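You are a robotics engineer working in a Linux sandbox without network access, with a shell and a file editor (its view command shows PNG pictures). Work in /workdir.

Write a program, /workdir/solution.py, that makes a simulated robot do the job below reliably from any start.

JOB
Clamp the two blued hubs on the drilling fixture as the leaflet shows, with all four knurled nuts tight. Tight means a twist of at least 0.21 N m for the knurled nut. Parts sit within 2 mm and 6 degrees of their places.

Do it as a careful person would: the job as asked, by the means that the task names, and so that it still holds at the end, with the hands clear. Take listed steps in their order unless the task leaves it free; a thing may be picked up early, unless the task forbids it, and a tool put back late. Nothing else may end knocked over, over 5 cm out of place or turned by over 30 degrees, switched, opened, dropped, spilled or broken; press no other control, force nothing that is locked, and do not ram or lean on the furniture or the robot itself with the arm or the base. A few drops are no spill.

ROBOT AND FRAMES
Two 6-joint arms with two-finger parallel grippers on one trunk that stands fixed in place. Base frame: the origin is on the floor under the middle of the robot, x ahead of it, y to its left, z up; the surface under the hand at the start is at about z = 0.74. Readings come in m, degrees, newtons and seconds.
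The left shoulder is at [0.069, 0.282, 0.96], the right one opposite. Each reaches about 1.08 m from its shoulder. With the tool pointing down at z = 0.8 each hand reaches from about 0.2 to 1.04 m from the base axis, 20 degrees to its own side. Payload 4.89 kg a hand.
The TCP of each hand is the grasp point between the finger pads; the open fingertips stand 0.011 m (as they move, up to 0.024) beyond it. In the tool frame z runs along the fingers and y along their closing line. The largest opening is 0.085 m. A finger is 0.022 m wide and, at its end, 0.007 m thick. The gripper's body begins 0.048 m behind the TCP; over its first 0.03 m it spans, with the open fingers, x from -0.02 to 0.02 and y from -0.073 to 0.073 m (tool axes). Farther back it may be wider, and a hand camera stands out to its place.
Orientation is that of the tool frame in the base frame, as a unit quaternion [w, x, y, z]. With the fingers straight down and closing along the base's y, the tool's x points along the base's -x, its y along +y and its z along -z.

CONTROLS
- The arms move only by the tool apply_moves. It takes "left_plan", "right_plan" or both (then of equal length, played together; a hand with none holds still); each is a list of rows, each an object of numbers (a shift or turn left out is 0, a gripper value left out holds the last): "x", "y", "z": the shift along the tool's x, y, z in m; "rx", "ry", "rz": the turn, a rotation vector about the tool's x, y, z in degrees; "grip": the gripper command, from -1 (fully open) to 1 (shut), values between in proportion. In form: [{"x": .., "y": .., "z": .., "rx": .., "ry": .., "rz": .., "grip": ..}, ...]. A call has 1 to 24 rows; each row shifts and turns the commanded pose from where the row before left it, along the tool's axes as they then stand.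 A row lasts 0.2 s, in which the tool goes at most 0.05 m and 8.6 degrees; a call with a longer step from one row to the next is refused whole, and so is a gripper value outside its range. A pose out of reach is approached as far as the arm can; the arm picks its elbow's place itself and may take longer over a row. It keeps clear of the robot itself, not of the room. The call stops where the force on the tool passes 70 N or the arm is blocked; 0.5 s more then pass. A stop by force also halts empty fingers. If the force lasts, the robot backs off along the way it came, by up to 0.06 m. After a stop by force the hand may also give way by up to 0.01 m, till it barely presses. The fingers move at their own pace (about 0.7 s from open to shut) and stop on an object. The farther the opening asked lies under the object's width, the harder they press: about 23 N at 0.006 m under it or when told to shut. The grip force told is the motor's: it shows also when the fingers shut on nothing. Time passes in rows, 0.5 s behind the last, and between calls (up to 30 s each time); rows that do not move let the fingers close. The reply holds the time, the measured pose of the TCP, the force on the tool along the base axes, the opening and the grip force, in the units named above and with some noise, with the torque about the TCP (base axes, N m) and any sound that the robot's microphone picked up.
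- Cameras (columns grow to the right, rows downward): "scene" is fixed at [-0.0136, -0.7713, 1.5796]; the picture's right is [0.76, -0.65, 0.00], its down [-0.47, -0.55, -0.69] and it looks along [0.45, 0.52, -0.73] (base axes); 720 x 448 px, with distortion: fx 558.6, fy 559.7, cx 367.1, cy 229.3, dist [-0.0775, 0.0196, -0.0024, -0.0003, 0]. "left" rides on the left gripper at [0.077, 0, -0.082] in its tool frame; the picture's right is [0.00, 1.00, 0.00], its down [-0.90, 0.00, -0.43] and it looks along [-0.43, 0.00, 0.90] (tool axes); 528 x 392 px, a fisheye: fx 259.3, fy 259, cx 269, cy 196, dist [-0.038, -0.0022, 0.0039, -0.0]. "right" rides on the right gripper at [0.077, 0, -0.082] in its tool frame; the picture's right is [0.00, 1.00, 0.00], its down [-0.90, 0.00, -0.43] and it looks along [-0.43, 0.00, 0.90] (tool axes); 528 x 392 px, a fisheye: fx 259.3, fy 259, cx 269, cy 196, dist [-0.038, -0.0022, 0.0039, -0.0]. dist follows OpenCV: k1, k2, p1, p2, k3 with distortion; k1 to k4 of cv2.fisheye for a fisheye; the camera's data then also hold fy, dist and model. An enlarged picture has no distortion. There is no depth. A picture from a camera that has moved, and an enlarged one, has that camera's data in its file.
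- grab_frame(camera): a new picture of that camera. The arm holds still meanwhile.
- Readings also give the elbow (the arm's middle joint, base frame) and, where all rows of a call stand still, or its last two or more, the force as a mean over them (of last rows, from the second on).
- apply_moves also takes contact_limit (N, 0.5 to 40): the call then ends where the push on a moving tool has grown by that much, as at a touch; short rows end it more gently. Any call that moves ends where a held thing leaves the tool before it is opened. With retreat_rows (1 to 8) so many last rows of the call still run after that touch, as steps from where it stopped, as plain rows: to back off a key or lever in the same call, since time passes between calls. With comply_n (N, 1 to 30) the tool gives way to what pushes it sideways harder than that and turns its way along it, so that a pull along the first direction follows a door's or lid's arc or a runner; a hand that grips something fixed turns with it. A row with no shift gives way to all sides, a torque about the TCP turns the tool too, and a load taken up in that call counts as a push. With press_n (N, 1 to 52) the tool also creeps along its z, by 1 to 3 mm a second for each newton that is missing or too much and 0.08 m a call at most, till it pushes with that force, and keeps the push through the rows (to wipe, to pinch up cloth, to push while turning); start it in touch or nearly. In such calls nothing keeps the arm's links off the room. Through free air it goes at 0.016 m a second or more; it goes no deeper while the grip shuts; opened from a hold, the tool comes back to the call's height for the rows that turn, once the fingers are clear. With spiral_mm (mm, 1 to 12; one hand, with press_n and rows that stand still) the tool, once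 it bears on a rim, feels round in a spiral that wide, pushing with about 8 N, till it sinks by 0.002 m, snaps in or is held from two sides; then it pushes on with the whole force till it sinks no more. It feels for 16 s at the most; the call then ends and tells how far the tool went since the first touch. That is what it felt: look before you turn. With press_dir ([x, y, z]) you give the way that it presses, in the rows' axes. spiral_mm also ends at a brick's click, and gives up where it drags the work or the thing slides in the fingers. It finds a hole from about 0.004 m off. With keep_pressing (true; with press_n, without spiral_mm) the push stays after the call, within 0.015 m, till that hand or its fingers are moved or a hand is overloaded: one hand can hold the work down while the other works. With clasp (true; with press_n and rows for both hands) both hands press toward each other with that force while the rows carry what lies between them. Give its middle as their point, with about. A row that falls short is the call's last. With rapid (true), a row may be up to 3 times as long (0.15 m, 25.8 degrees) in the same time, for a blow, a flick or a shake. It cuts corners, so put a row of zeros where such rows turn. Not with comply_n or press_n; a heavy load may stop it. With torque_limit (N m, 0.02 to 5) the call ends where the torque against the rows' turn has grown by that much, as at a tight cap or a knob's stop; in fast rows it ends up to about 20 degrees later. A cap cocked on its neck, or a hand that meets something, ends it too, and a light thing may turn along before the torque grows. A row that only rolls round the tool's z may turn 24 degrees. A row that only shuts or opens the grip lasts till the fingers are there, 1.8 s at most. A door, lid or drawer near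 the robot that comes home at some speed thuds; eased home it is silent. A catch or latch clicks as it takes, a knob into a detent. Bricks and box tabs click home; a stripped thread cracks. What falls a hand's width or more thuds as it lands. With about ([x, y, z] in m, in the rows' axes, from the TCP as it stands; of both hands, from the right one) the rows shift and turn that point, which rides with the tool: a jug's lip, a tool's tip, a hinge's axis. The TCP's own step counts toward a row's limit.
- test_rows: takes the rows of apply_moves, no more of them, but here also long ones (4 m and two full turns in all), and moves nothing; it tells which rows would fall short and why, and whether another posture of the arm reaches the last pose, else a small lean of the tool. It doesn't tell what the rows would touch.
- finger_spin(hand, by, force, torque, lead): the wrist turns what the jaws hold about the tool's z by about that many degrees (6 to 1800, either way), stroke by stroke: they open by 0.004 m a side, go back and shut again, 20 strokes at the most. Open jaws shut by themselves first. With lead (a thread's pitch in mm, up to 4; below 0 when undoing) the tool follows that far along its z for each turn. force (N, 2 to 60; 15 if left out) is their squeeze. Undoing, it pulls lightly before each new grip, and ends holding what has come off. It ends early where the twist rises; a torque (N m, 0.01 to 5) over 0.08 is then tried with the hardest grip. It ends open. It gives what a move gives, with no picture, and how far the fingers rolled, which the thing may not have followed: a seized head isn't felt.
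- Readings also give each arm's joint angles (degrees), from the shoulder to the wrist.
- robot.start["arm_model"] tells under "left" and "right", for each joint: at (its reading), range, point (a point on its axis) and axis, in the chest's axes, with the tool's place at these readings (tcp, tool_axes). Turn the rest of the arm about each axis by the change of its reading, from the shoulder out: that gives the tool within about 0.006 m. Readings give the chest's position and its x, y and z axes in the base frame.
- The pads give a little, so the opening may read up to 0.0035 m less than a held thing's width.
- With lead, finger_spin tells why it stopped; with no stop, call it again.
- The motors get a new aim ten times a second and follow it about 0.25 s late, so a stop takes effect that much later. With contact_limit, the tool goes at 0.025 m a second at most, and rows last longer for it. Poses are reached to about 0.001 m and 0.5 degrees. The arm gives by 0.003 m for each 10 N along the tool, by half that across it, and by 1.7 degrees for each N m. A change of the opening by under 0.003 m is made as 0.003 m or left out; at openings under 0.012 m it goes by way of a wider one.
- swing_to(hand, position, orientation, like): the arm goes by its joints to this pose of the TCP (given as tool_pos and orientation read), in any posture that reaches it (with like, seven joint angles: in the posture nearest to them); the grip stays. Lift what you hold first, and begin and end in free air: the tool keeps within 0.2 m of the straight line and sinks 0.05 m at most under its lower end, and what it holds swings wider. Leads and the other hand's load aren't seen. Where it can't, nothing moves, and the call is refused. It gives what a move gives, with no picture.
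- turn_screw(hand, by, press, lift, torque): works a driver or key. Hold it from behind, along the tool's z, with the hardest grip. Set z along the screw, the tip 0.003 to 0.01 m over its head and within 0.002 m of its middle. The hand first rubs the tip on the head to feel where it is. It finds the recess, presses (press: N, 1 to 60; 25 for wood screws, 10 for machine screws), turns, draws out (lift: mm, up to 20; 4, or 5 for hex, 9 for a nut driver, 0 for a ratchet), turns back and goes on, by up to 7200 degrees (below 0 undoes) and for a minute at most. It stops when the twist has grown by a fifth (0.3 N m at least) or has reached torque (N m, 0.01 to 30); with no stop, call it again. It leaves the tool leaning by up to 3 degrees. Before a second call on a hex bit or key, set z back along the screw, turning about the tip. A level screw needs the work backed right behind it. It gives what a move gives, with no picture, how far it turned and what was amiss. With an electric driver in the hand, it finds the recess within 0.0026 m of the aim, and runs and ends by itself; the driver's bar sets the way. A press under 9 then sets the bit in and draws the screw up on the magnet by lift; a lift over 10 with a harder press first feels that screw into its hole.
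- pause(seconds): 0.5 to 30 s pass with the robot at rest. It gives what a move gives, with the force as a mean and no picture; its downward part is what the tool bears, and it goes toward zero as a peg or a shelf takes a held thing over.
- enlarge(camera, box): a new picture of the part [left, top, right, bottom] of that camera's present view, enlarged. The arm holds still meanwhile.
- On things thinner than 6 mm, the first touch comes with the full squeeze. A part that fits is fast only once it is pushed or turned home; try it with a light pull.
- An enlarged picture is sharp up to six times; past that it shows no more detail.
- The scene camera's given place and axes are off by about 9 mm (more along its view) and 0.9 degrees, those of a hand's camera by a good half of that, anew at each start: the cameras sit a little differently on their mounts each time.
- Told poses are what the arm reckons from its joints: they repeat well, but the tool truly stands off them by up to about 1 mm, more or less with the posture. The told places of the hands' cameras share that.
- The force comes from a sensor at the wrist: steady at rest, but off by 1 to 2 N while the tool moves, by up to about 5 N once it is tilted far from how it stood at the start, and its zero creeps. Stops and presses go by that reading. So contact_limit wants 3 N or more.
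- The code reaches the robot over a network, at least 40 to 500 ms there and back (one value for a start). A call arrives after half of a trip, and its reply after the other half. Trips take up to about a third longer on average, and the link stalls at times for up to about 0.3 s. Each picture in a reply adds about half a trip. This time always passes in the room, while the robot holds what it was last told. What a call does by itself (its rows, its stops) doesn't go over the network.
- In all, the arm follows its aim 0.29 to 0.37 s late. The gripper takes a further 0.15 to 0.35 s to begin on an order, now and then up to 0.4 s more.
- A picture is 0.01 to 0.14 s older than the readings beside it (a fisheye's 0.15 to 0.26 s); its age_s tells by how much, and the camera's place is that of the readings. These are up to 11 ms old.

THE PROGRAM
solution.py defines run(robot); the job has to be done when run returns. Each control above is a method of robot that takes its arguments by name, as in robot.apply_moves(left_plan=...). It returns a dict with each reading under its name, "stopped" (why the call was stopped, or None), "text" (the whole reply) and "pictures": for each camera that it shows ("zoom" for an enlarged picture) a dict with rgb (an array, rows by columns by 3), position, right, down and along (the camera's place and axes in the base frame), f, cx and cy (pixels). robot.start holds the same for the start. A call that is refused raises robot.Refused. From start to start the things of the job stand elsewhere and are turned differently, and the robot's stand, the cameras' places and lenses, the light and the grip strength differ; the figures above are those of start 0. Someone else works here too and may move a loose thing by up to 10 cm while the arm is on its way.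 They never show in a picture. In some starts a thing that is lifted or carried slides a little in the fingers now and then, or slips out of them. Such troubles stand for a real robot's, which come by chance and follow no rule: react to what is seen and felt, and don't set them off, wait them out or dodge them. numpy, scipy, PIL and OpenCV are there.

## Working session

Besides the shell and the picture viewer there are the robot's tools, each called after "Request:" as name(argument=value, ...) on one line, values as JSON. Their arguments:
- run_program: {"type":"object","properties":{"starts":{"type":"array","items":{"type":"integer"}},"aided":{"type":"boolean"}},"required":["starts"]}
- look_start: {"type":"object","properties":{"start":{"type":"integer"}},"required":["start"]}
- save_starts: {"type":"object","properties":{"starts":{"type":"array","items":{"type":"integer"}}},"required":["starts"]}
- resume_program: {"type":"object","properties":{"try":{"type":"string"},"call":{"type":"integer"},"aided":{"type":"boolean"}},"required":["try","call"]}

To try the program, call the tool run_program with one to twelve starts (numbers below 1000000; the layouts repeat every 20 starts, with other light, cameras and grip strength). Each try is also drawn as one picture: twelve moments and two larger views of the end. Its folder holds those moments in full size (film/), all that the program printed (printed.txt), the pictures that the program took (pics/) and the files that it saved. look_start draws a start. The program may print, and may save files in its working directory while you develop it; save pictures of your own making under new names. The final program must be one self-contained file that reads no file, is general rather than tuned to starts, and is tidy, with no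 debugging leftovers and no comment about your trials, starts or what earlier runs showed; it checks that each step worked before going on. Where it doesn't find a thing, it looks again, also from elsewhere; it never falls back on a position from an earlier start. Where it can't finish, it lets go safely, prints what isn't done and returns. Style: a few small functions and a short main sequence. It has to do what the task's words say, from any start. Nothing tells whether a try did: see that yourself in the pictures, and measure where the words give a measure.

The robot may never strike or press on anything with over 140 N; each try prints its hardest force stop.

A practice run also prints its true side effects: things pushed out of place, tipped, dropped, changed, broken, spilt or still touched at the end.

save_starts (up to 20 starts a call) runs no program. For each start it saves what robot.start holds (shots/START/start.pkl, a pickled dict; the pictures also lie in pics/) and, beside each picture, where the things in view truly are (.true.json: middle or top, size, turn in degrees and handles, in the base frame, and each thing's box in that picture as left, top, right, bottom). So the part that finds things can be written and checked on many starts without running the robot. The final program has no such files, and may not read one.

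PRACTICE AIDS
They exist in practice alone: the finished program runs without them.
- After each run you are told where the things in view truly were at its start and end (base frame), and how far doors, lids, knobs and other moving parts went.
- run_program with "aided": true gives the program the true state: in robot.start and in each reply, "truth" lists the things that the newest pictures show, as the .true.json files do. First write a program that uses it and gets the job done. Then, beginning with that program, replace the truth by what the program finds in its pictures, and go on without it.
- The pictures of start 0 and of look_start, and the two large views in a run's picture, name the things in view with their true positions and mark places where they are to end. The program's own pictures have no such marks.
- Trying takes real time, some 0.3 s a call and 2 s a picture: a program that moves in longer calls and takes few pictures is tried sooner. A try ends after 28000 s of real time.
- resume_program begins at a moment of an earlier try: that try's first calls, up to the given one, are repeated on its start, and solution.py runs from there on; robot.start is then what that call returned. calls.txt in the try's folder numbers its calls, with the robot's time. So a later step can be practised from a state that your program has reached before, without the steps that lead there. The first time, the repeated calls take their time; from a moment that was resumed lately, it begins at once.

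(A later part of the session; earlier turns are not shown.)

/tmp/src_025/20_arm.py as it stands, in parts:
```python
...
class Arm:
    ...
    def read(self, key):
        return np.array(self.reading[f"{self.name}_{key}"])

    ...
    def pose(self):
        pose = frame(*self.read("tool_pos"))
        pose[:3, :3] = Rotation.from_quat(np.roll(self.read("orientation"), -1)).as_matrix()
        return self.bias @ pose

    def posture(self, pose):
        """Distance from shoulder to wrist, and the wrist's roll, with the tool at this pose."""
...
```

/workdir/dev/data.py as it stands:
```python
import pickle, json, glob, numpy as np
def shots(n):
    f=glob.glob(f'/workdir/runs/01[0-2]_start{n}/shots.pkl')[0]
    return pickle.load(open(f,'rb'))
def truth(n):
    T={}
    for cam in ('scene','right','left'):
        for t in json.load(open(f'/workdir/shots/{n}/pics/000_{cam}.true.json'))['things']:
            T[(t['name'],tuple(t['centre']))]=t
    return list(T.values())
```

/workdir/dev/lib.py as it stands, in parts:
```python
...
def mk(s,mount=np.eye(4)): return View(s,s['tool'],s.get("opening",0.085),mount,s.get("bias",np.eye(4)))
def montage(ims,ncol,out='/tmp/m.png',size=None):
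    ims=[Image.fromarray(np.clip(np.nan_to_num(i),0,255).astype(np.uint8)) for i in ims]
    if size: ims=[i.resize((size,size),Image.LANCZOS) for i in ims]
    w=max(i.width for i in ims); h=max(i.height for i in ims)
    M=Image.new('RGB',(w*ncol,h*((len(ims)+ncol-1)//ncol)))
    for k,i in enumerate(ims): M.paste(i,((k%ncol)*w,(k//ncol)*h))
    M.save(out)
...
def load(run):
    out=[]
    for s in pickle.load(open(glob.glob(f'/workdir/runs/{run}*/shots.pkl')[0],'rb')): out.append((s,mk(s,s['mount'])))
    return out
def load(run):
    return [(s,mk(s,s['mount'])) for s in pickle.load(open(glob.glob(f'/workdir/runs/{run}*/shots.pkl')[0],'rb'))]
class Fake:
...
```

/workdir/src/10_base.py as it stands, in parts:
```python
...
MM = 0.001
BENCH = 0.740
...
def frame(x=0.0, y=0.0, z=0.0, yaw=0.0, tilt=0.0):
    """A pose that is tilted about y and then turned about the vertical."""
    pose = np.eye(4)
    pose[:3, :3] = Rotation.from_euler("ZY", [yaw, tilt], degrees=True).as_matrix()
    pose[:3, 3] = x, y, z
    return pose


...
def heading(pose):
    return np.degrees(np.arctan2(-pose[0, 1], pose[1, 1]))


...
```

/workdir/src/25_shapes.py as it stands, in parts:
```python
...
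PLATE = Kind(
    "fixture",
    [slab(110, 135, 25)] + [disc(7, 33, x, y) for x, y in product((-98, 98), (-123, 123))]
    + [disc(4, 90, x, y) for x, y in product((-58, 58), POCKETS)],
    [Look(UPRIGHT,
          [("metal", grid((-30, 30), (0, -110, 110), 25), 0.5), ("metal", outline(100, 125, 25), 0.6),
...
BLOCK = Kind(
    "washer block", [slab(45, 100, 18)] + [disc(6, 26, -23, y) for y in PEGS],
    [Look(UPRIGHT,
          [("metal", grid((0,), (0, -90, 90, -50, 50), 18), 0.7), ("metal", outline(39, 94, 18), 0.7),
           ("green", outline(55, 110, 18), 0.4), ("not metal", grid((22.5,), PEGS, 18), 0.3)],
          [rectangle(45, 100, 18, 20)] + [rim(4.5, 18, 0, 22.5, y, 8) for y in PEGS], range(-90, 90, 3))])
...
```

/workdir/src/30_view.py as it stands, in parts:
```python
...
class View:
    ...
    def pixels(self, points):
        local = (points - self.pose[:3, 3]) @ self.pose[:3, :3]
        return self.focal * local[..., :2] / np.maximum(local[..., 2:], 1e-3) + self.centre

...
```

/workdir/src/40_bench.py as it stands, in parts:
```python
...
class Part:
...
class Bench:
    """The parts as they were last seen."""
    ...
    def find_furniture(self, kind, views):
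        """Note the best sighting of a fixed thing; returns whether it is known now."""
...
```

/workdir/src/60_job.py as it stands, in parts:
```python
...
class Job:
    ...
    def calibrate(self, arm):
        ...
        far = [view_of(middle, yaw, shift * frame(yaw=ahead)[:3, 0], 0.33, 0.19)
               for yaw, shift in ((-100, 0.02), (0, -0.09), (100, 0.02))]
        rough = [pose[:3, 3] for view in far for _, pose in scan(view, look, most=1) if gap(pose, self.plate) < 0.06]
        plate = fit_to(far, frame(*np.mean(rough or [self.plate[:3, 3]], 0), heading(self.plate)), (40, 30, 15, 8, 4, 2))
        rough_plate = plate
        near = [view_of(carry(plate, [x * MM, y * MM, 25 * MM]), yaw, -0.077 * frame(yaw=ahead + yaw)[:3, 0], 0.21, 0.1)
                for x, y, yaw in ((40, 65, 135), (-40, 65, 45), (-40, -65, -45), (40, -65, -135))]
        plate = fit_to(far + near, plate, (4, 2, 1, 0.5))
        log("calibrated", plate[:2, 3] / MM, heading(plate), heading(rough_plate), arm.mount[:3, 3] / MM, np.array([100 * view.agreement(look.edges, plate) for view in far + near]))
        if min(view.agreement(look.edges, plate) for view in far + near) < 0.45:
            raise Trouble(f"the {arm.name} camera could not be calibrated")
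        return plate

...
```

View /tmp/m.png

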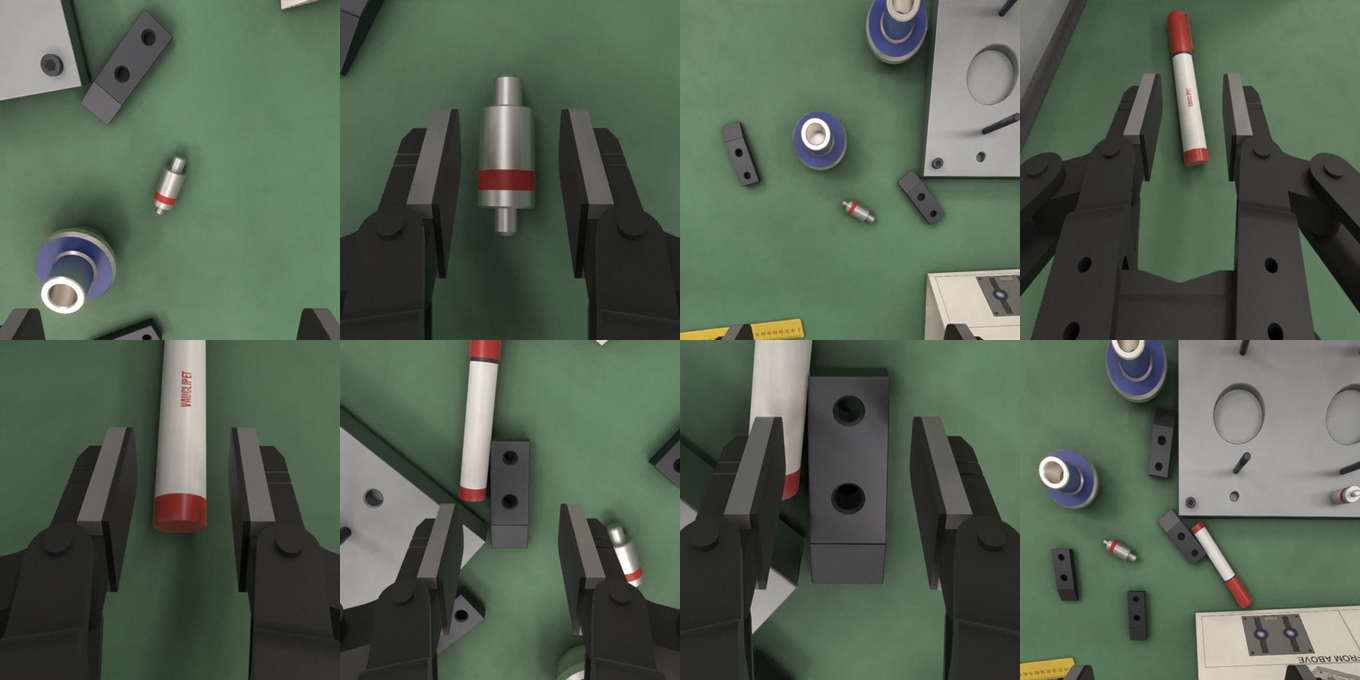

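```bash
cd /workdir; ls runs/029_start3 | head; awk '$0 ~ /40[0-9]\.[0-9] s|41[0-2]\.[0-9] s/' runs/029_start3/calls.txt | cut -c1-260 | head -20; head -3 runs/029_start3/calls.txt | cut -c1-200; sed -n '/^392 /,/^41[0-9] /p' runs/029_start3/log.txt | cut -c1-200
```

```text
calls.txt
film
film.png
log.txt
pics
printed.txt
shots.pkl
solution.py
196 401.6 s apply_moves
197 405.3 s apply_moves
198 407.0 s apply_moves
199 407.1 s enlarge
200 409.3 s apply_moves
201 409.4 s enlarge
202 411.0 s apply_moves
203 411.9 s apply_moves
1 2.5 s apply_moves
2 4.4 s apply_moves
3 4.5 s enlarge
392 #57 confirm [-5.9 3.1] 1.17
392 #57 confirm [-7.1 3.4] 1.46
392 #57 confirm [-6.6 3.7] 1.36
392 #57 hunt [600.2 -317.8 749.0] [600.6, -318.1, 748.9] 1.27 1 90.00
392 #57 plan heel post right [0.613 -0.296] 31.69 18.00 -45 0 [0.532 -0.165] True
409 #59 look [-0.4 -0.6] [-0.4 -0.6] -0.25 1.31
409 #59 TROUBLE the fingers met something at the heel post
420 #60   around ('hub', [516.0, -366.0, 776.0], 0.96) ('strap', [582.0, -232.0, 746.0], 0.88) ('heel post', [601.0, -318.0, 749.0], 1.03)
434 #63 hunt [600.5 -318.0 749.0] [600.7, -318.1, 748.9] 1.32 1 90.00
434 #63 plan heel post right [0.613 -0.296] 39.69 18.00 -45 0 [0.532 -0.165] True
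451 #65 look [0.1 -0.3] [0.1 -0.3] -0.54 1.26
451 #65 TROUBLE the fingers met something at the heel post
462 #66   around ('hub', [516.0, -366.0, 776.0], 0.96) ('strap', [581.0, -232.0, 746.0], 0.86) ('heel post', [600.0, -318.0, 749.0], 1.0)
476 #69 hunt [600.1 -317.9 749.0] [600.6, -317.9, 748.9] 1.32 1 90.00
476 #69 plan heel post right [0.613 -0.296] 47.69 18.00 -45 0 [0.532 -0.165] True
493 #71 look [0.1 -0.3] [0.1 -0.3] -0.53 1.31
493 #71 TROUBLE the fingers met something at the heel post
504 #72   around ('hub', [516.0, -366.0, 776.0], 0.95) ('strap', [582.0, -232.0, 746.0], 0.87) ('heel post', [601.0, -318.0, 749.0], 1.0)
518 #75 hunt [600.7 -317.8 749.0] [600.7, -317.9, 748.9] 1.35 1 90.00
518 #75 plan heel post right [0.373 0.055] 46.94 50.00 0 25 [0.340 0.260] 1
539 #77 look [-0.2 -0.8] [-0.2 -0.8] 2.63 1.24
539 #77 take None [0.4 -0.5 -0.7] 50.00 [-0.3 0.0 0.9]
539 #77   at [410.2 96.8 797.1] 40.80 0.10 from [373.7 53.0 749.0] the right arm did not get to its place (stopped in row 5 (right hand): the held thing left the tool; the commanded pose is now the me
539 #77 TROUBLE the right arm did not get to its place (stopped in row 5 (right hand): the held thing left the tool; the commanded pose is now the measured one)
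554 #78   around ('nest ring', [289.0, 20.0, 756.0], 0.99) ('nest ring', [319.0, 173.0, 756.0], 0.99) ('knurled nut', [422.0, 173.0, 748.0], 0.91) ('knurled nut', [523.0, 52.0, 748.0], 0.85) ('washer'
568 #81 confirm [-6.0 -6.0] 0.00
568 #81 confirm [-7.5 -0.7] 0.11
568 #81 confirm [-2.4 6.0] 0.00
568 #81 hunt [385.4 58.4 749.0] [385.8, 58.5, 748.9] 1.31 1 90.00
568 #81 plan heel post right [0.361 0.054] 50.89 50.00 0 25 [0.340 0.260] 1
596 #83 look [0.5 -1.6] [0.5 -1.6] 0.63 1.29
596 #83 take None [0.1 -0.3 -0.2] 50.00 [-0.9 0.2 1.0]
596 #83 lower [0.6 0.5] False [0.8 0.2 0.1] [0.8 1.5 6.4]
611 #84 confirm [-0.7 1.9] 1.48
611 #84 plan heel post left [0.340 0.260] 14.48 18.00 -30 0 [0.532 -0.035] True
626 #86 look [2.5 -1.4] [2.5 -1.4] 4.25 1.41
626 #86 take None [0.5 -0.3 -0.1] 17.60 [0.8 -1.2 3.4]
639 #87   fit [0.7 0.0 0.0 0.0 -0.0] 0.42
639 #87   fit [2.0 0.2 -1.1 1.6 -0.0] 0.48
639 #87   fit [-0.8 -0.1 2.2 -2.5 0.0] 0.51
639 #87 lower [0.0 0.0] True [0.0 0.0 1.1] [0.8 -0.1 2.8]
647 #88 confirm [-0.3 -0.2] 0.85
738 #105 plan heel post left [0.797 0.378] 14.55 18.00 -30 0 [0.532 -0.165] True
751 #107 look [0.5 0.9] [0.5 0.9] 0.58 0.69
751 #107 take None [-0.3 -0.5 -0.2] 16.80 [-0.1 -0.8 4.2]
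751 #107 DROP heel post plate [539.8 -61.9 740.0] 830.06
751 #107   at [518.0 35.3 845.4] 47.60 0.10 from [803.5 379.7 749.0] dropped
751 #107 TROUBLE dropped
773 #108   around ('knurled nut', [523.0, 51.0, 748.0], 0.86) ('washer', [491.0, 125.0, 768.0], 0.96) ('washer', [491.0, 175.0, 768.0], 0.96) ('strap', [609.0, -14.0, 746.0], 0.82)
789 #111 confirm [-6.0 -6.0] 0.00
789 #111 confirm [-6.0 -6.0] 0.00
789 #111 confirm [-6.0 -6.0] 0.00
789 #111 hunt [518.2 35.6 740.0] [527.7, -22.4, 783.3] 0.37 1 54.00
809 #114 confirm [-6.0 -6.0] 0.00
809 #114 confirm [-6.0 -6.0] 0.00
809 #114 confirm [-6.0 -6.0] 0.00
809 #114 hunt [631.4 117.9 740.0] [689.8, 60.7, 789.7] 0.14 0 0.00
830 #117 confirm [-6.0 -6.0] 0.00
830 #117 confirm [-6.0 -6.0] 0.00
830 #117 confirm [-6.0 -6.0] 0.00
830 #117 hunt [474.9 168.8 740.0] [500.7, 224.1, 796.7] 0.33 0 0.00
850 #120 confirm [-6.0 -6.0] 0.00
850 #120 confirm [-6.0 -6.0] 0.00
850 #120 confirm [-6.0 -6.0] 0.00
850 #120 hunt [378.2 35.6 740.0] [359.9, -21.9, 783.3] 0.29 1 54.00
872 #123 confirm [4.3 5.4] 0.15
872 #123 confirm [-1.5 -0.8] 0.13
872 #123 confirm [-0.2 3.0] 0.13
872 #123 hunt [474.9 -97.5 740.0] [522.6, -43.8, 783.3] 0.33 1 54.00
892 #126 confirm [-6.0 -6.0] 0.00
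892 #126 confirm [-6.0 -6.0] 0.00
892 #126 confirm [-6.0 -6.0] 0.00
892 #126 hunt [631.4 -46.7 740.0] [665.5, -134.1, 783.3] 0.25 1 54.00
990 #144 TROUBLE FAILED no heel post was found
990 #144 plan strap right [0.527 -0.475] 2.71 25.00 0 -4 [0.640 -0.400] True
1003 #146 look [-0.9 -0.6] [-0.9 -0.6] -0.62 0.78
1003 #146 take None [-0.7 0.4 -0.1] 24.80 [-0.4 0.3 0.7]
1012 #147   fit [-0.7 -0.3 -0.0 0.0 -0.4] 0.73
1012 #147   fit [0.9 -0.3 -2.3 1.0 -0.6] 0.77
1012 #147   fit [0.9 -0.3 -2.3 1.0 -0.6] 0.77
1012 #147 lower [-0.2 -0.1] True [0.2 -0.4 0.1] [-0.9 0.1 0.6]
1022 #148 confirm [-0.9 -0.4] 0.88
1022 #148 plan strap right [0.581 -0.232] 5.38 25.00 0 -16 [0.700 -0.300] True
1028 #149 TROUBLE there is no room round the strap
1038 #150   around ('strap', [581.0, -231.0, 746.0], 0.87) ('heel post', [600.0, -317.0, 749.0], 1.06)
1038 #150 plan strap right [0.610 -0.014] 4.95 25.00 0 -4 [0.700 -0.300] True
1048 #152 look [-0.7 0.7] [-0.7 0.7] 0.20 0.73
1048 #152 take None [1.0 -0.5 -0.5] 24.80 [-0.4 -0.3 1.1]
1048 #152 DROP strap mat [620.0 0.0 740.0] 830.36
1048 #152   at [650.2 -54.8 871.8] 55.60 0.10 from [609.5 -14.7 740.0] dropped
1048 #152 TROUBLE dropped
1069 #153   around ('strap', [615.0, -131.0, 746.0], 0.87)
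1084 #156 confirm [4.8 -3.5] 0.00
1084 #156 confirm [-6.0 -6.0] 0.00
1084 #156 confirm [-6.0 -6.0] 0.00
1084 #156 hunt [615.2 -130.8 746.0] [615.1, -130.4, 746.0] 0.83 0 0.00
1084 #156 plan strap right [0.615 -0.130] 8.92 25.00 0 8 [0.700 -0.300] True
1127 #158 look [-0.1 -0.4] [-0.1 -0.4] -0.19 0.70
1127 #158 take None [-0.4 -0.1 -0.2] 24.80 [-0.3 0.3 0.8]
1136 #159   fit [-0.4 -0.5 -0.0 -0.0 -0.7] 0.62
1136 #159   fit [1.2 -0.6 -3.0 2.5 -0.4] 0.70
1136 #159   fit [4.0 -0.7 -5.4 -7.5 -0.4] 0.46
1136 #159 lower [0.1 -0.1] False [-0.2 0.5 0.1] [-1.9 -0.2 5.1]
1146 #160 confirm [-1.0 0.7] 0.79
1146 #160 plan strap left [0.292 -0.106] 14.11 25.00 0 -4 [0.420 -0.380] True
1163 #162 look [-0.2 -0.8] [-0.2 -0.8] 0.04 0.78
1163 #162 take None [0.4 -0.3 -0.1] 24.80 [0.9 0.3 1.7]
1163 #162 DROP strap edge [491.7 -250.0 740.0] 807.00
1163 #162   at [575.8 -249.3 817.9] 55.60 0.00 from [292.2 -107.1 740.0] dropped
1163 #162 TROUBLE dropped
1191 #163   around ('hub', [516.0, -366.0, 776.0], 0.96) ('strap', [582.0, -231.0, 746.0], 0.86) ('heel post', [600.0, -317.0, 749.0], 1.05) ('strap', [469.0, -256.0, 746.0], 0.86) ('knurled nut', [66
1205 #166 confirm [4.1 -5.9] 0.02
1205 #166 confirm [-1.9 4.2] 0.02
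1205 #166 confirm [3.4 -6.0] 0.03
1205 #166 hunt [468.9 -255.6 746.0] [468.6, -255.7, 746.0] 0.81 0 0.00
1205 #166 plan strap right [0.582 -0.231] 16.23 25.00 15 -16 [0.420 -0.380] True
1250 #168 look [-0.5 -1.1] [-0.5 -1.1] -0.36 0.79
1250 #168 TROUBLE the fingers met something at the strap
1260 #169   around ('strap', [581.0, -232.0, 746.0], 0.87) ('heel post', [600.0, -318.0, 749.0], 1.08) ('knurled nut', [669.0, -297.0, 748.0], 0.64) ('strap', [469.0, -256.0, 746.0], 0.86)
1274 #172 hunt [581.4 -232.0 746.0] [581.9, -231.7, 746.0] 0.89 0 0.00
1274 #172 plan strap right [0.582 -0.232] 19.27 25.00 0 -16 [0.420 -0.380] True
1313 #174 look [0.0 0.1] [0.0 0.1] 0.03 0.76
1313 #174 TROUBLE the fingers met something at the strap
1322 #175   around ('heel post', [600.0, -318.0, 749.0], 1.05) ('knurled nut', [668.0, -297.0, 748.0], 0.64) ('strap', [469.0, -256.0, 746.0], 0.86) ('strap', [581.0, -232.0, 746.0], 0.86)
1336 #178 hunt [581.4 -231.8 746.0] [581.9, -231.7, 746.0] 0.88 0 0.00
1336 #178 plan strap right [0.582 -0.232] 23.65 25.00 -15 -16 [0.420 -0.380] True
1376 #180 look [0.8 0.7] [0.8 0.7] -0.02 0.78
1376 #180 TROUBLE the fingers met something at the strap
1384 #181   around ('heel post', [600.0, -318.0, 749.0], 1.04) ('knurled nut', [669.0, -298.0, 748.0], 0.64) ('strap', [469.0, -256.0, 746.0], 0.85) ('strap', [582.0, -232.0, 746.0], 0.88)
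1398 #184 hunt [581.6 -231.7 746.0] [581.7, -231.8, 746.0] 0.88 0 0.00
1398 #184 plan strap right [0.582 -0.232] 27.29 25.00 15 -27 [0.420 -0.380] True
1442 #186 look [-0.5 -1.1] [-0.5 -1.1] -0.18 0.78
1442 #186 TROUBLE the fingers met something at the strap
1453 #187   around ('heel post', [600.0, -318.0, 749.0], 1.09) ('knurled nut', [669.0, -297.0, 748.0], 0.64) ('strap', [469.0, -256.0, 746.0], 0.86) ('strap', [581.0, -232.0, 746.0], 0.88)
1468 #190 hunt [581.5 -232.0 746.0] [581.9, -231.8, 746.0] 0.88 0 0.00
1468 #190 TROUBLE FAILED there is no way to take a strap
1468 #190 plan washer left [0.490 0.275] 11.46 23.00 15 0 [0.420 -0.380] True
1511 #192 look [0.3 0.3] [0.3 0.3] 0.00 0.81
1511 #192 take None [-0.1 1.2 -4.1] 12.80 [1.0 1.3 2.4]
1511 #192 TROUBLE the washer is not in the fingers
1521 #193   around ('knurled nut', [422.0, 173.0, 748.0], 0.92) ('knurled nut', [428.0, 259.0, 748.0], 0.92) ('knurled nut', [471.0, 412.0, 748.0], 0.92) ('washer', [491.0, 273.0, 768.0], 0.96) ('wash
1521 #193 plan washer left [0.491 0.173] 10.53 23.00 -15 0 [0.420 -0.380] True
1529 #195 look [0.1 0.2] [0.1 0.2] 0.00 0.78
1529 #195 take None [-0.6 0.5 0.0] 22.80 [0.4 0.4 1.3]
1529 #195   at [424.4 57.5 814.1] 14.00 0.10 from [492.4 173.8 766.0] the left arm did not get to its place (stopped in row 8 (left hand): the held thing left the tool; the commanded pose is now the m
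1529 #195 TROUBLE the left arm did not get to its place (stopped in row 8 (left hand): the held thing left the tool; the commanded pose is now the measured one)
1545 #196   around ('nest ring', [289.0, 20.0, 756.0], 0.99) ('knurled nut', [422.0, 173.0, 748.0], 0.9) ('knurled nut', [524.0, 50.0, 748.0], 0.82) ('washer', [492.0, 123.0, 768.0], 0.81) ('heel post
1560 #199 confirm [-6.0 -6.0] 0.00
1560 #199 confirm [-6.0 -6.0] 0.00
1560 #199 confirm [-6.0 -6.0] 0.00
1560 #199 hunt [424.1 57.6 740.0] None None None None
1577 #202 confirm [-6.0 -6.0] 0.00
1577 #202 confirm [-6.0 -6.0] 0.00
1577 #202 confirm [-6.0 -6.0] 0.00
1577 #202 hunt [537.4 139.9 740.0] None None None None
1594 #205 confirm [-6.0 -6.0] 0.00
1594 #205 confirm [0.0 0.0] 0.00
1594 #205 confirm [-6.0 -6.0] 0.00
1594 #205 hunt [380.8 190.8 740.0] None None None None
1611 #208 confirm [-6.0 -6.0] 0.00
1611 #208 confirm [-6.0 -6.0] 0.00
1611 #208 confirm [-6.0 -6.0] 0.00
1611 #208 hunt [284.1 57.6 740.0] [200.5, -34.2, 738.1] 0.15 0 0.00
1628 #211 confirm [-6.0 -6.0] 0.00
1628 #211 confirm [-6.0 -6.0] 0.00
1628 #211 confirm [-6.0 -6.0] 0.00
1628 #211 hunt [380.8 -75.5 740.0] None None None None
1645 #214 confirm [-6.0 -6.0] 0.00
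1645 #214 confirm [-6.0 -6.0] 0.00
1645 #214 confirm [-6.0 -6.0] 0.00
1645 #214 hunt [537.4 -24.7 740.0] [466.8, 51.4, 755.1] 0.29 0 0.00
1645 #214 plan washer left [0.492 0.123] 10.79 23.00 -15 0 [0.420 -0.380] True
1654 #216 look [0.3 0.2] [0.3 0.2] 0.00 0.72
1654 #216 take None [-0.1 -0.5 -0.3] 21.20 [0.3 1.0 1.0]
1654 #216   at [526.3 202.5 909.9] 14.40 0.00 from [492.5 124.0 766.0] the left arm did not get to its place (stopped in row 9 (left hand): the held thing left the tool; the commanded pose is now the 
1654 #216 TROUBLE the left arm did not get to its place (stopped in row 9 (left hand): the held thing left the tool; the commanded pose is now the measured one)
1669 #217   around ('knurled nut', [422.0, 173.0, 748.0], 0.92) ('knurled nut', [427.0, 260.0, 748.0], 0.92) ('washer', [491.0, 274.0, 768.0], 0.97) ('washer', [491.0, 224.0, 768.0], 0.96) ('heel post
1683 #220 confirm [-6.0 -6.0] 0.00
1683 #220 confirm [-6.0 -6.0] 0.00
1683 #220 confirm [-6.0 -6.0] 0.00
1683 #220 hunt [526.3 202.5 740.0] [553.7, 132.6, 738.1] 0.07 0 0.00
1699 #223 confirm [-6.0 -6.0] 0.00
1699 #223 confirm [-6.0 -6.0] 0.00
1699 #223 confirm [-6.0 -6.0] 0.00
1699 #223 hunt [639.6 284.8 740.0] None None None None
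1716 #226 confirm [-6.0 -6.0] 0.00
1716 #226 confirm [0.0 0.0] 0.00
1716 #226 confirm [-6.0 -6.0] 0.00
1716 #226 hunt [483.0 335.7 740.0] [554.2, 287.9, 738.1] 0.15 0 0.00
1733 #229 confirm [-6.0 -6.0] 0.00
1733 #229 confirm [0.0 0.0] 0.00
1733 #229 confirm [-6.0 -6.0] 0.00
1733 #229 hunt [386.3 202.5 740.0] [467.8, 115.6, 770.1] 0.10 0 0.00
1750 #232 confirm [-6.0 -6.0] 0.00
1750 #232 confirm [-6.0 -6.0] 0.00
1750 #232 confirm [-6.0 -6.0] 0.00
1750 #232 hunt [483.0 69.4 740.0] [463.6, 53.3, 742.8] 0.93 0 1.02
1750 #232 TROUBLE FAILED there is no way to take a washer
1750 #232 plan knurled nut left [0.523 0.051] 5.49 30.00 0 0 [0.503 -0.035] True
1762 #233 TROUBLE there is no room round the knurled nut
1770 #234   around ('knurled nut', [523.0, 51.0, 748.0], 0.88) ('heel post', [468.0, 53.0, 765.0], 0.88)
1770 #234 plan knurled nut left [0.523 0.051] 42.55 30.00 -35 0 [0.503 -0.035] True
1779 #235 TROUBLE there is no room round the knurled nut
1788 #236   around ('knurled nut', [523.0, 50.0, 748.0], 0.88) ('heel post', [469.0, 54.0, 765.0], 0.91)
1803 #239 hunt [523.2 49.8 748.5] [523.4, 51.0, 748.5] 0.83 0 0.00
1803 #239 plan knurled nut left [0.523 0.051] 50.76 30.00 -35 0 [0.503 -0.035] True
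1822 #240 TROUBLE there is no room round the knurled nut
1832 #241   around ('heel post', [468.0, 53.0, 765.0], 0.89) ('knurled nut', [523.0, 50.0, 748.0], 0.88)
1847 #244 hunt [522.9 50.1 748.5] [523.4, 50.8, 748.5] 0.83 0 0.00
1847 #244 plan knurled nut left [0.523 0.051] 55.74 30.00 55 0 [0.503 -0.035] True
1864 #246 look [-0.3 -0.1] [-0.3 -0.1] -0.00 0.77
1864 #246 take None [0.2 -0.2 -0.7] 28.40 [0.2 -1.0 4.4]
1872 #247   fit [0.4 0.5 -0.0 0.0 0.0] 0.79
1872 #247   fit [0.4 0.5 -0.0 0.1 -0.0] 0.79
1872 #247   fit [0.4 0.5 0.0 0.2 -0.0] 0.79
1872 #247 lower [-0.2 0.1] True [0.0 -0.1 1.0] [1.9 -0.2 1.2]
1879 #248 confirm [-0.5 -0.2] 0.87
1879 #248 plan knurled nut left [0.422 0.173] 3.17 30.00 0 0 [0.387 -0.035] True
1886 #250 look [0.4 -0.4] [0.4 -0.4] -0.00 0.76
1886 #250 take None [-0.7 -0.1 -0.1] 28.80 [0.3 0.5 1.2]
1886 #250   at [422.6 172.3 901.8] 21.20 0.10 from [422.7 172.6 740.0] the left arm did not get to its place (stopped in row 4 (left hand): the held thing left the tool; the commanded pose is now the 
1886 #250 TROUBLE the left arm did not get to its place (stopped in row 4 (left hand): the held thing left the tool; the commanded pose is now the measured one)
1900 #251   around ('nest ring', [318.0, 172.0, 756.0], 0.99) ('knurled nut', [428.0, 260.0, 748.0], 0.89) ('washer', [491.0, 273.0, 768.0], 0.89) ('washer', [491.0, 223.0, 768.0], 0.83) ('knurled nut
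1915 #254 confirm [-6.0 -6.0] 0.00
1915 #254 confirm [-6.0 -6.0] 0.00
1915 #254 confirm [-6.0 -6.0] 0.00
1915 #254 hunt [393.0 149.3 748.5] [393.5, 149.3, 748.5] 0.90 2 180.00
1915 #254 plan knurled nut left [0.471 0.413] 5.07 30.00 0 0 [0.387 -0.035] True
1931 #256 look [0.2 0.1] [0.2 0.1] 0.00 0.80
1931 #256 take None [0.1 -0.6 0.9] 29.20 [0.7 0.5 1.7]
1943 #257   fit [0.8 0.7 -0.0 -0.0 -0.0] 0.81
1943 #257   fit [0.7 0.7 0.1 -0.4 -0.0] 0.79
1943 #257   fit [0.7 0.7 0.1 -0.5 -0.0] 0.80
1943 #257 lower [0.3 -0.5] True [0.2 -0.3 0.6] [0.3 1.4 1.6]
1949 #258 confirm [0.3 -0.6] 0.77
1949 #258 plan knurled nut left [0.428 0.260] 6.43 30.00 0 0 [0.387 -0.165] True
1956 #260 look [0.4 0.1] [0.4 0.1] 0.00 0.75
1956 #260 take None [0.2 -0.2 0.4] 29.20 [0.5 1.0 1.3]
1956 #260 DROP knurled nut mat [260.0 -100.0 740.0] 776.55
1956 #260   at [349.9 -108.0 856.0] 60.00 0.00 from [429.1 259.9 740.0] dropped
1956 #260 TROUBLE dropped
1985 #261   around ('nest ring', [289.0, 21.0, 756.0], 0.99) ('knurled nut', [232.0, -97.0, 748.0], 0.91)
1998 #264 confirm [-6.0 -6.0] 0.00
1998 #264 confirm [-6.0 -6.0] 0.00
1998 #264 confirm [-6.0 -6.0] 0.00
1998 #264 hunt [232.1 -96.9 748.5] [232.0, -96.8, 748.5] 0.92 0 0.00
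1998 #264 plan knurled nut right [0.232 -0.097] 11.24 30.00 15 0 [0.387 -0.165] True
2038 #266 look [-0.1 -0.2] [-0.1 -0.2] -0.00 0.76
2038 #266 take None [0.2 0.1 -0.0] 29.20 [-0.3 0.0 0.8]
2046 #267   fit [-0.9 -0.3 -0.0 -0.0 0.0] 0.71
2046 #267   fit [-0.6 -0.3 -0.4 -1.6 0.0] 0.72
2046 #267   fit [-0.5 -0.3 -0.5 -2.2 -0.0] 0.70
2046 #267 lower [0.1 0.1] True [0.5 -0.4 -0.0] [0.5 -0.5 0.4]
2053 #268 confirm [0.2 0.1] 0.77
2053 #268 plan knurled nut left [0.393 0.149] 41.05 30.00 -35 0 [0.400 0.240] 1
2076 #270 look [-0.2 0.2] [-0.2 0.2] -0.00 0.71
2076 #270 take None [-0.3 -0.2 -0.1] 28.80 [1.0 0.2 1.4]
2076 #270 lower [0.7 -0.4] True [0.5 -0.1 -0.3] [1.2 -0.8 4.4]
2097 #271 confirm [-0.7 -2.1] 0.43
2097 #271 plan knurled nut left [0.400 0.240] 44.46 30.00 55 0 [0.503 -0.165] True
2106 #273 look [0.5 0.4] [0.5 0.4] -0.04 0.61
2106 #273 take None [-0.0 0.4 -0.5] 28.40 [-0.7 1.2 0.4]
2106 #273 DROP knurled nut plate [403.8 -116.9 740.0] 864.84
2106 #273   at [459.6 -75.0 864.4] 60.80 0.10 from [399.6 239.0 754.6] dropped
2106 #273 TROUBLE dropped
2126 #274   around ('washer', [464.0, 55.0, 742.0], 0.9) ('heel post', [461.0, 42.0, 765.0], 0.79)
2142 #277 confirm [-6.0 -6.0] 0.00
2142 #277 confirm [-6.0 -6.0] 0.00
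2142 #277 confirm [-6.0 -6.0] 0.00
2142 #277 hunt [285.4 -47.8 748.5] [285.7, -47.9, 748.5] 0.88 0 0.00
2142 #277 plan knurled nut left [0.286 -0.048] 6.68 30.00 0 0 [0.503 -0.165] True
2182 #279 look [0.2 -0.3] [0.2 -0.3] -0.00 0.84
2182 #279 take None [0.2 0.0 -0.1] 29.20 [-0.1 1.2 1.7]
2191 #280   fit [-0.4 0.4 -0.0 -0.0 0.0] 0.81
2191 #280   fit [-0.3 0.4 -0.0 -0.8 0.0] 0.80
2191 #280   fit [-0.3 0.4 -0.0 -0.9 0.0] 0.80
2191 #280 lower [-0.3 -0.2] False [0.6 -0.7 0.1] [1.2 -0.2 7.7]
2198 #281 confirm [0.8 -0.5] 0.74
2198 #281 real 4516.45 cpu 1073.15 MB 566.37 (-1, -1) (-1, -1)
```

```bash
cd /workdir; for d in runs/0*; do [ -f $d/log.txt ] && echo -n "$(basename $d):$(grep -c ' take' $d/log.txt)/$(grep TROUBLE $d/log.txt | grep -c 'left the tool') "; done; echo; grep -h -E '  at ' runs/029_start[12]/log.txt | grep -v dropped | sed -e 's/the [a-z]* arm did.*(stopped in row/row/' -e 's/(\(left\|right\) hand.*//'
```

```text
013_start0:1/0 014_start0:11/0 015_start0:1/0 016_start0:0/0 017_start0:0/0 018_start0:20/0 019_start24:0/0 019_start30:12/0 019_start37:12/0 020_start30:0/0 021_start24:20/0 021_start28:1/0 021_start30:20/0 021_start38:18/2 022_start28:1/0 022_start30:1/0 022_start41:1/0 022_start42:1/0 023_start42:0/0 024_start42:0/0 025_start100:20/0 025_start101:20/0 025_start102:22/2 025_start103:10/2 025_start104:20/0 025_start105:22/2 025_start106:20/0 025_start107:20/0 025_start108:20/0 025_start109:20/0 025_start110:20/0 025_start111:8/1 026_start104:6/0 026_start106:7/1 027_start106:0/0 028_start106:0/0 029_start1:32/5 029_start2:34/2 029_start3:27/4 
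272 #42   at [449.3 283.9 851.9] 7.90 0.10 from [470.5 322.7 740.0] row 5 
661 #88   at [560.9 -388.9 810.9] 9.50 0.00 from [540.8 -420.7 749.0] row 5 
994 #120   at [611.5 -515.2 798.7] 15.70 0.00 from [576.5 -564.0 740.0] row 5 
1080 #130   at [704.7 -220.6 800.7] 15.70 0.10 from [700.3 -225.2 740.0] row 5 
1196 #140   at [360.2 -352.4 798.8] 16.00 0.10 from [337.7 -315.9 740.0] row 14 
300 #46   at [406.1 -224.2 828.1] 17.60 19.90 from [643.2 64.4 749.0] the left arm did not get to its place (out of reach)
906 #104   at [561.7 -360.7 767.5] 67.50 0.00 from [661.0 -360.1 752.5] the strap is not in the fingers
1075 #117   at [360.7 -40.3 794.2] 67.20 0.10 from [360.0 -40.4 752.0] row 5 
1960 #214   at [428.3 96.1 909.5] 20.80 0.00 from [462.2 157.5 740.0] row 7 
```

```bash
cd /workdir; python3 -c "
import pickle
s=pickle.load(open('shots/0/start.pkl','rb'))
m=s['arm_model']['left']
for k,v in m.items(): print(k,v)
"; sed -n '/^1946 /,/^1960 /p' runs/029_start2/log.txt | cut -c1-150
```

```text
at [-3.67, 15.99, 0.0, 87.79, 103.79, 89.98, -3.6]
range [[-170.0, 170.0], [-95.0, 112.0], [0.0, 0.0], [2.0, 164.0], [-66.0, 273.0], [-170.0, 170.0], [-175.0, 175.0]]
point [[0.06, 0.42, 0.0], [0.0688, 0.2823, 0.0], [0.0688, 0.2823, 0.0], [0.1773, 0.4205, 0.4085], [0.5572, 0.4449, 0.3152], [0.5654, 0.3182, 0.3152], [0.6652, 0.3246, 0.2152]]
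axis [[0.0, 0.0, -1.0], [-0.0641, 0.9979, 0.0], [0.0, 0.0, 0.0], [-0.0641, 0.9979, 0.0], [0.0641, -0.9979, 0.0], [0.9979, 0.0641, 0.0002], [-0.0002, 0.0004, 1.0]]
slides [False, False, False, False, False, False, False]
tcp [0.6652, 0.3245, 0.0731]
tool_axes [[-1.0, -0.0013, -0.0002], [-0.0013, 1.0, -0.0004], [0.0002, -0.0004, -1.0]]
1946 #212 confirm [0.2 0.2] 0.75
1946 #212 plan knurled nut left [0.462 0.158] 3.46 30.00 0 0 [0.603 -0.084] True
1960 #214 look [0.2 -0.4] [0.2 -0.4] 0.00 0.65
```

```bash
cd /workdir; ls runs/029_start2/film runs/029_start3/film | tr '\n' ' '; python3 -c "
from PIL import Image
im=Image.open('runs/029_start2/film.png'); print(im.size)"
```

```text
runs/029_start2/film: 00_0s.png 01_65s.png 02_131s.png 03_185s.png 04_291s.png 05_451s.png 06_761s.png 07_995s.png 08_1228s.png 09_1435s.png 10_1825s.png 11_2230s.png  runs/029_start3/film: 00_0s.png 01_58s.png 02_118s.png 03_194s.png 04_309s.png 05_485s.png 06_768s.png 07_953s.png 08_1183s.png 09_1460s.png 10_1799s.png 11_2207s.png (1280, 1000)
```

View /workdir/runs/029_start3/film.png

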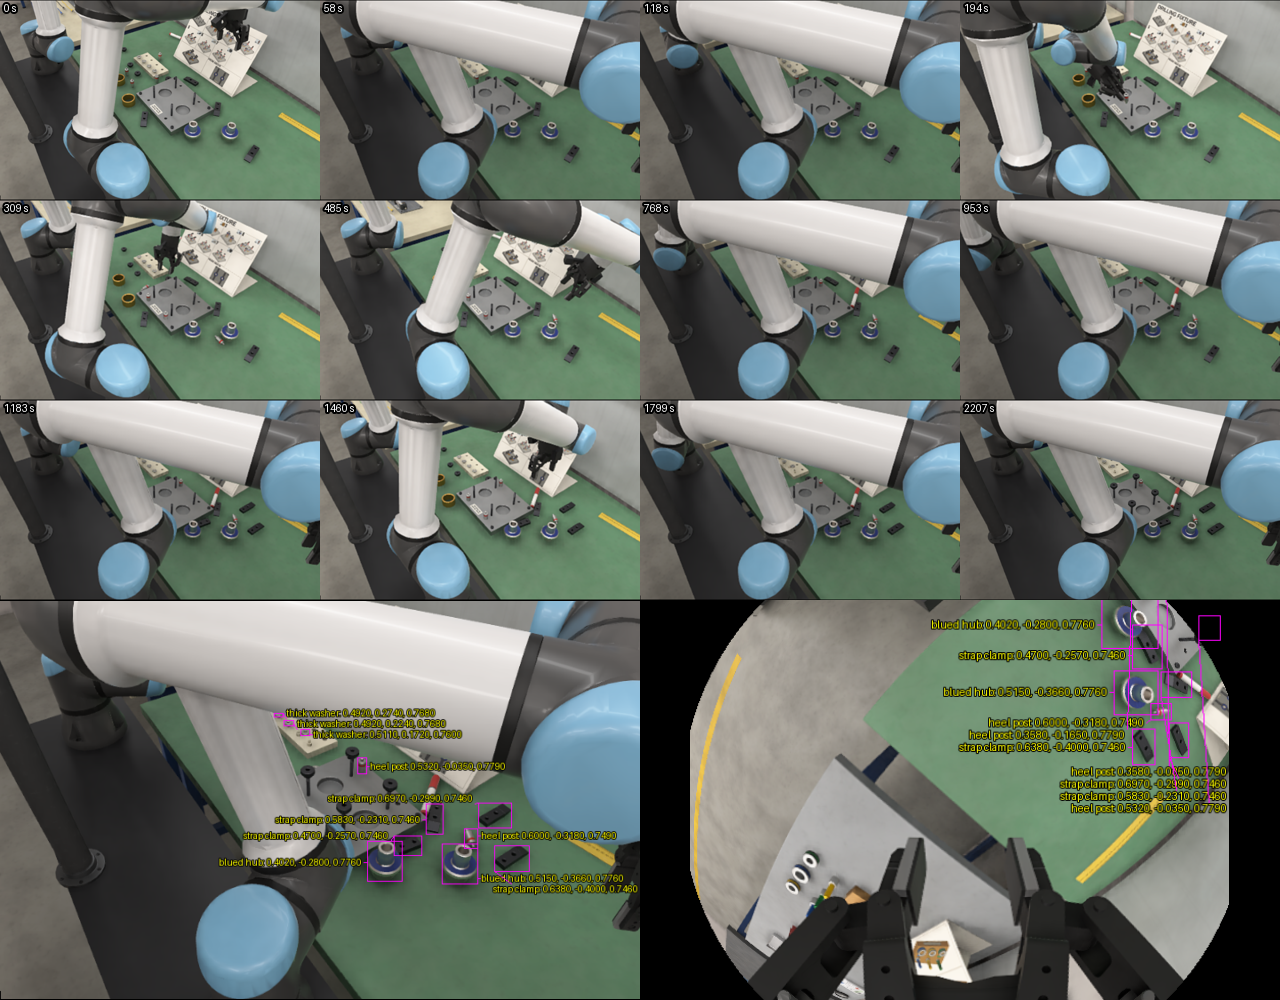

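```bash
cd /workdir; p(){ awk -v a=$2 -v b=$3 '$2>=a && $2<=b {printf "%s %s %s; ",$1,$2,$4}' runs/029_start$1/calls.txt; echo; echo; }; p 3 1885 1898; p 3 1653 1666; p 2 1959 1972; p 1 993 1004;  p 1 271 284; cat > /tmp/t.py <<'EOF'
exec(open('/workdir/dev/lib.py').read())
for r,ii in ((3,(249,215,194)),(2,(213,))):
    S=pickle.load(open(f'runs/029_start{r}/shots.pkl','rb'))
    J=Job(Fake(r))
    for i in ii: print(S[i]['hand'],S[i]['tool'][:3,3],heading(S[i]['tool']),S[i]['tool'][:3,2],J.arms[1].posture(S[i]['tool']))
EOF
python3 /tmp/t.py
```

```text
823 1885.6 apply_moves; 824 1885.7 enlarge; 825 1887.8 apply_moves; 826 1890.1 apply_moves; 827 1892.3 apply_moves; 828 1894.4 pause; 829 1895.9 apply_moves; 830 1897.1 apply_moves; 

711 1653.9 apply_moves; 712 1654.0 enlarge; 713 1655.6 apply_moves; 714 1657.8 apply_moves; 715 1660.1 apply_moves; 716 1662.2 pause; 717 1663.5 apply_moves; 718 1664.7 apply_moves; 

786 1960.2 apply_moves; 787 1960.4 enlarge; 788 1962.6 apply_moves; 789 1964.8 apply_moves; 790 1967.0 apply_moves; 791 1969.2 pause; 792 1970.7 apply_moves; 793 1972.0 apply_moves; 

419 993.9 apply_moves; 420 994.2 enlarge; 421 996.5 apply_moves; 422 998.0 apply_moves; 423 998.3 test_rows; 424 1000.1 apply_moves; 425 1002.3 pause; 426 1003.8 apply_moves; 

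124 272.4 apply_moves; 125 272.6 enlarge; 126 275.6 apply_moves; 127 277.3 apply_moves; 128 277.6 test_rows; 129 279.4 apply_moves; 130 281.6 pause; 131 283.1 apply_moves; 

left [0.422 0.173 0.792] -15.38993542971003 [ 0.002 -0.002 -1.   ] (np.float64(0.3254554523888977), np.float64(-1.0560007952065351))
left [0.493 0.124 0.806] 15.30582702432518 [ 0.247  0.067 -0.967] (np.float64(0.37491931261931344), np.float64(-38.324334226192434))
left [0.493 0.173 0.807] 0.23867286843013533 [ 0.26   0.001 -0.966] (np.float64(0.33201529135650465), np.float64(-15.925117083651829))
left [0.462 0.159 0.792] -15.35266750711562 [ 0.001  0.008 -1.   ] (np.float64(0.3684903903332243), np.float64(-1.7247829129423817))
```

```bash
cd /workdir; cat >> dev/lib.py <<'EOF'
def log(*a): pass
def bench_of(run):
    S=load(run); B=Bench(); l=[x for x in open(glob.glob(f'/workdir/runs/{run}*/log.txt')[0]) if 'calibrated' in x][0].replace('[',' ').replace(']',' ').split()
    B.furniture[PLATE]=Part(PLATE,frame(float(l[3])*MM,float(l[4])*MM,BENCH,float(l[5])))
    B.find_furniture(BLOCK,[v for s,v in S[1:24]])
    return S,B
def crop(v,c,r,img=None):
    img=v.rgb if img is None else img
    p=v.pixels(np.array(c)); r=int(r*v.focal/norm(c-v.pose[:3,3])); x,y=int(p[0])+200,int(p[1])+200
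    return np.pad(img,((200,200),(200,200),(0,0)))[max(0,y-r):y+r,max(0,x-r):x+r] if 0<x<img.shape[1]+400 and 0<y<img.shape[0]+400 else np.zeros((9,9,3))
EOF
cat > /tmp/t.py <<'EOF'
exec(open('/workdir/dev/lib.py').read())
ims=[]
for run,ii,c in (('029_start2',(131,132,133,166),(.586,.154,.760)),('029_start1',(160,161,162,182),(.449,.175,.742)),('029_start3',(217,218,219,226),(.511,.172,.760))):
    S=pickle.load(open(f'runs/{run}/shots.pkl','rb'))
    ims+=[crop(mk(S[i],S[i]['mount']),np.array(c),0.04) for i in ii]
montage(ims,4,size=300)
EOF
python3 /tmp/t.py
```

```text
(no output)
```

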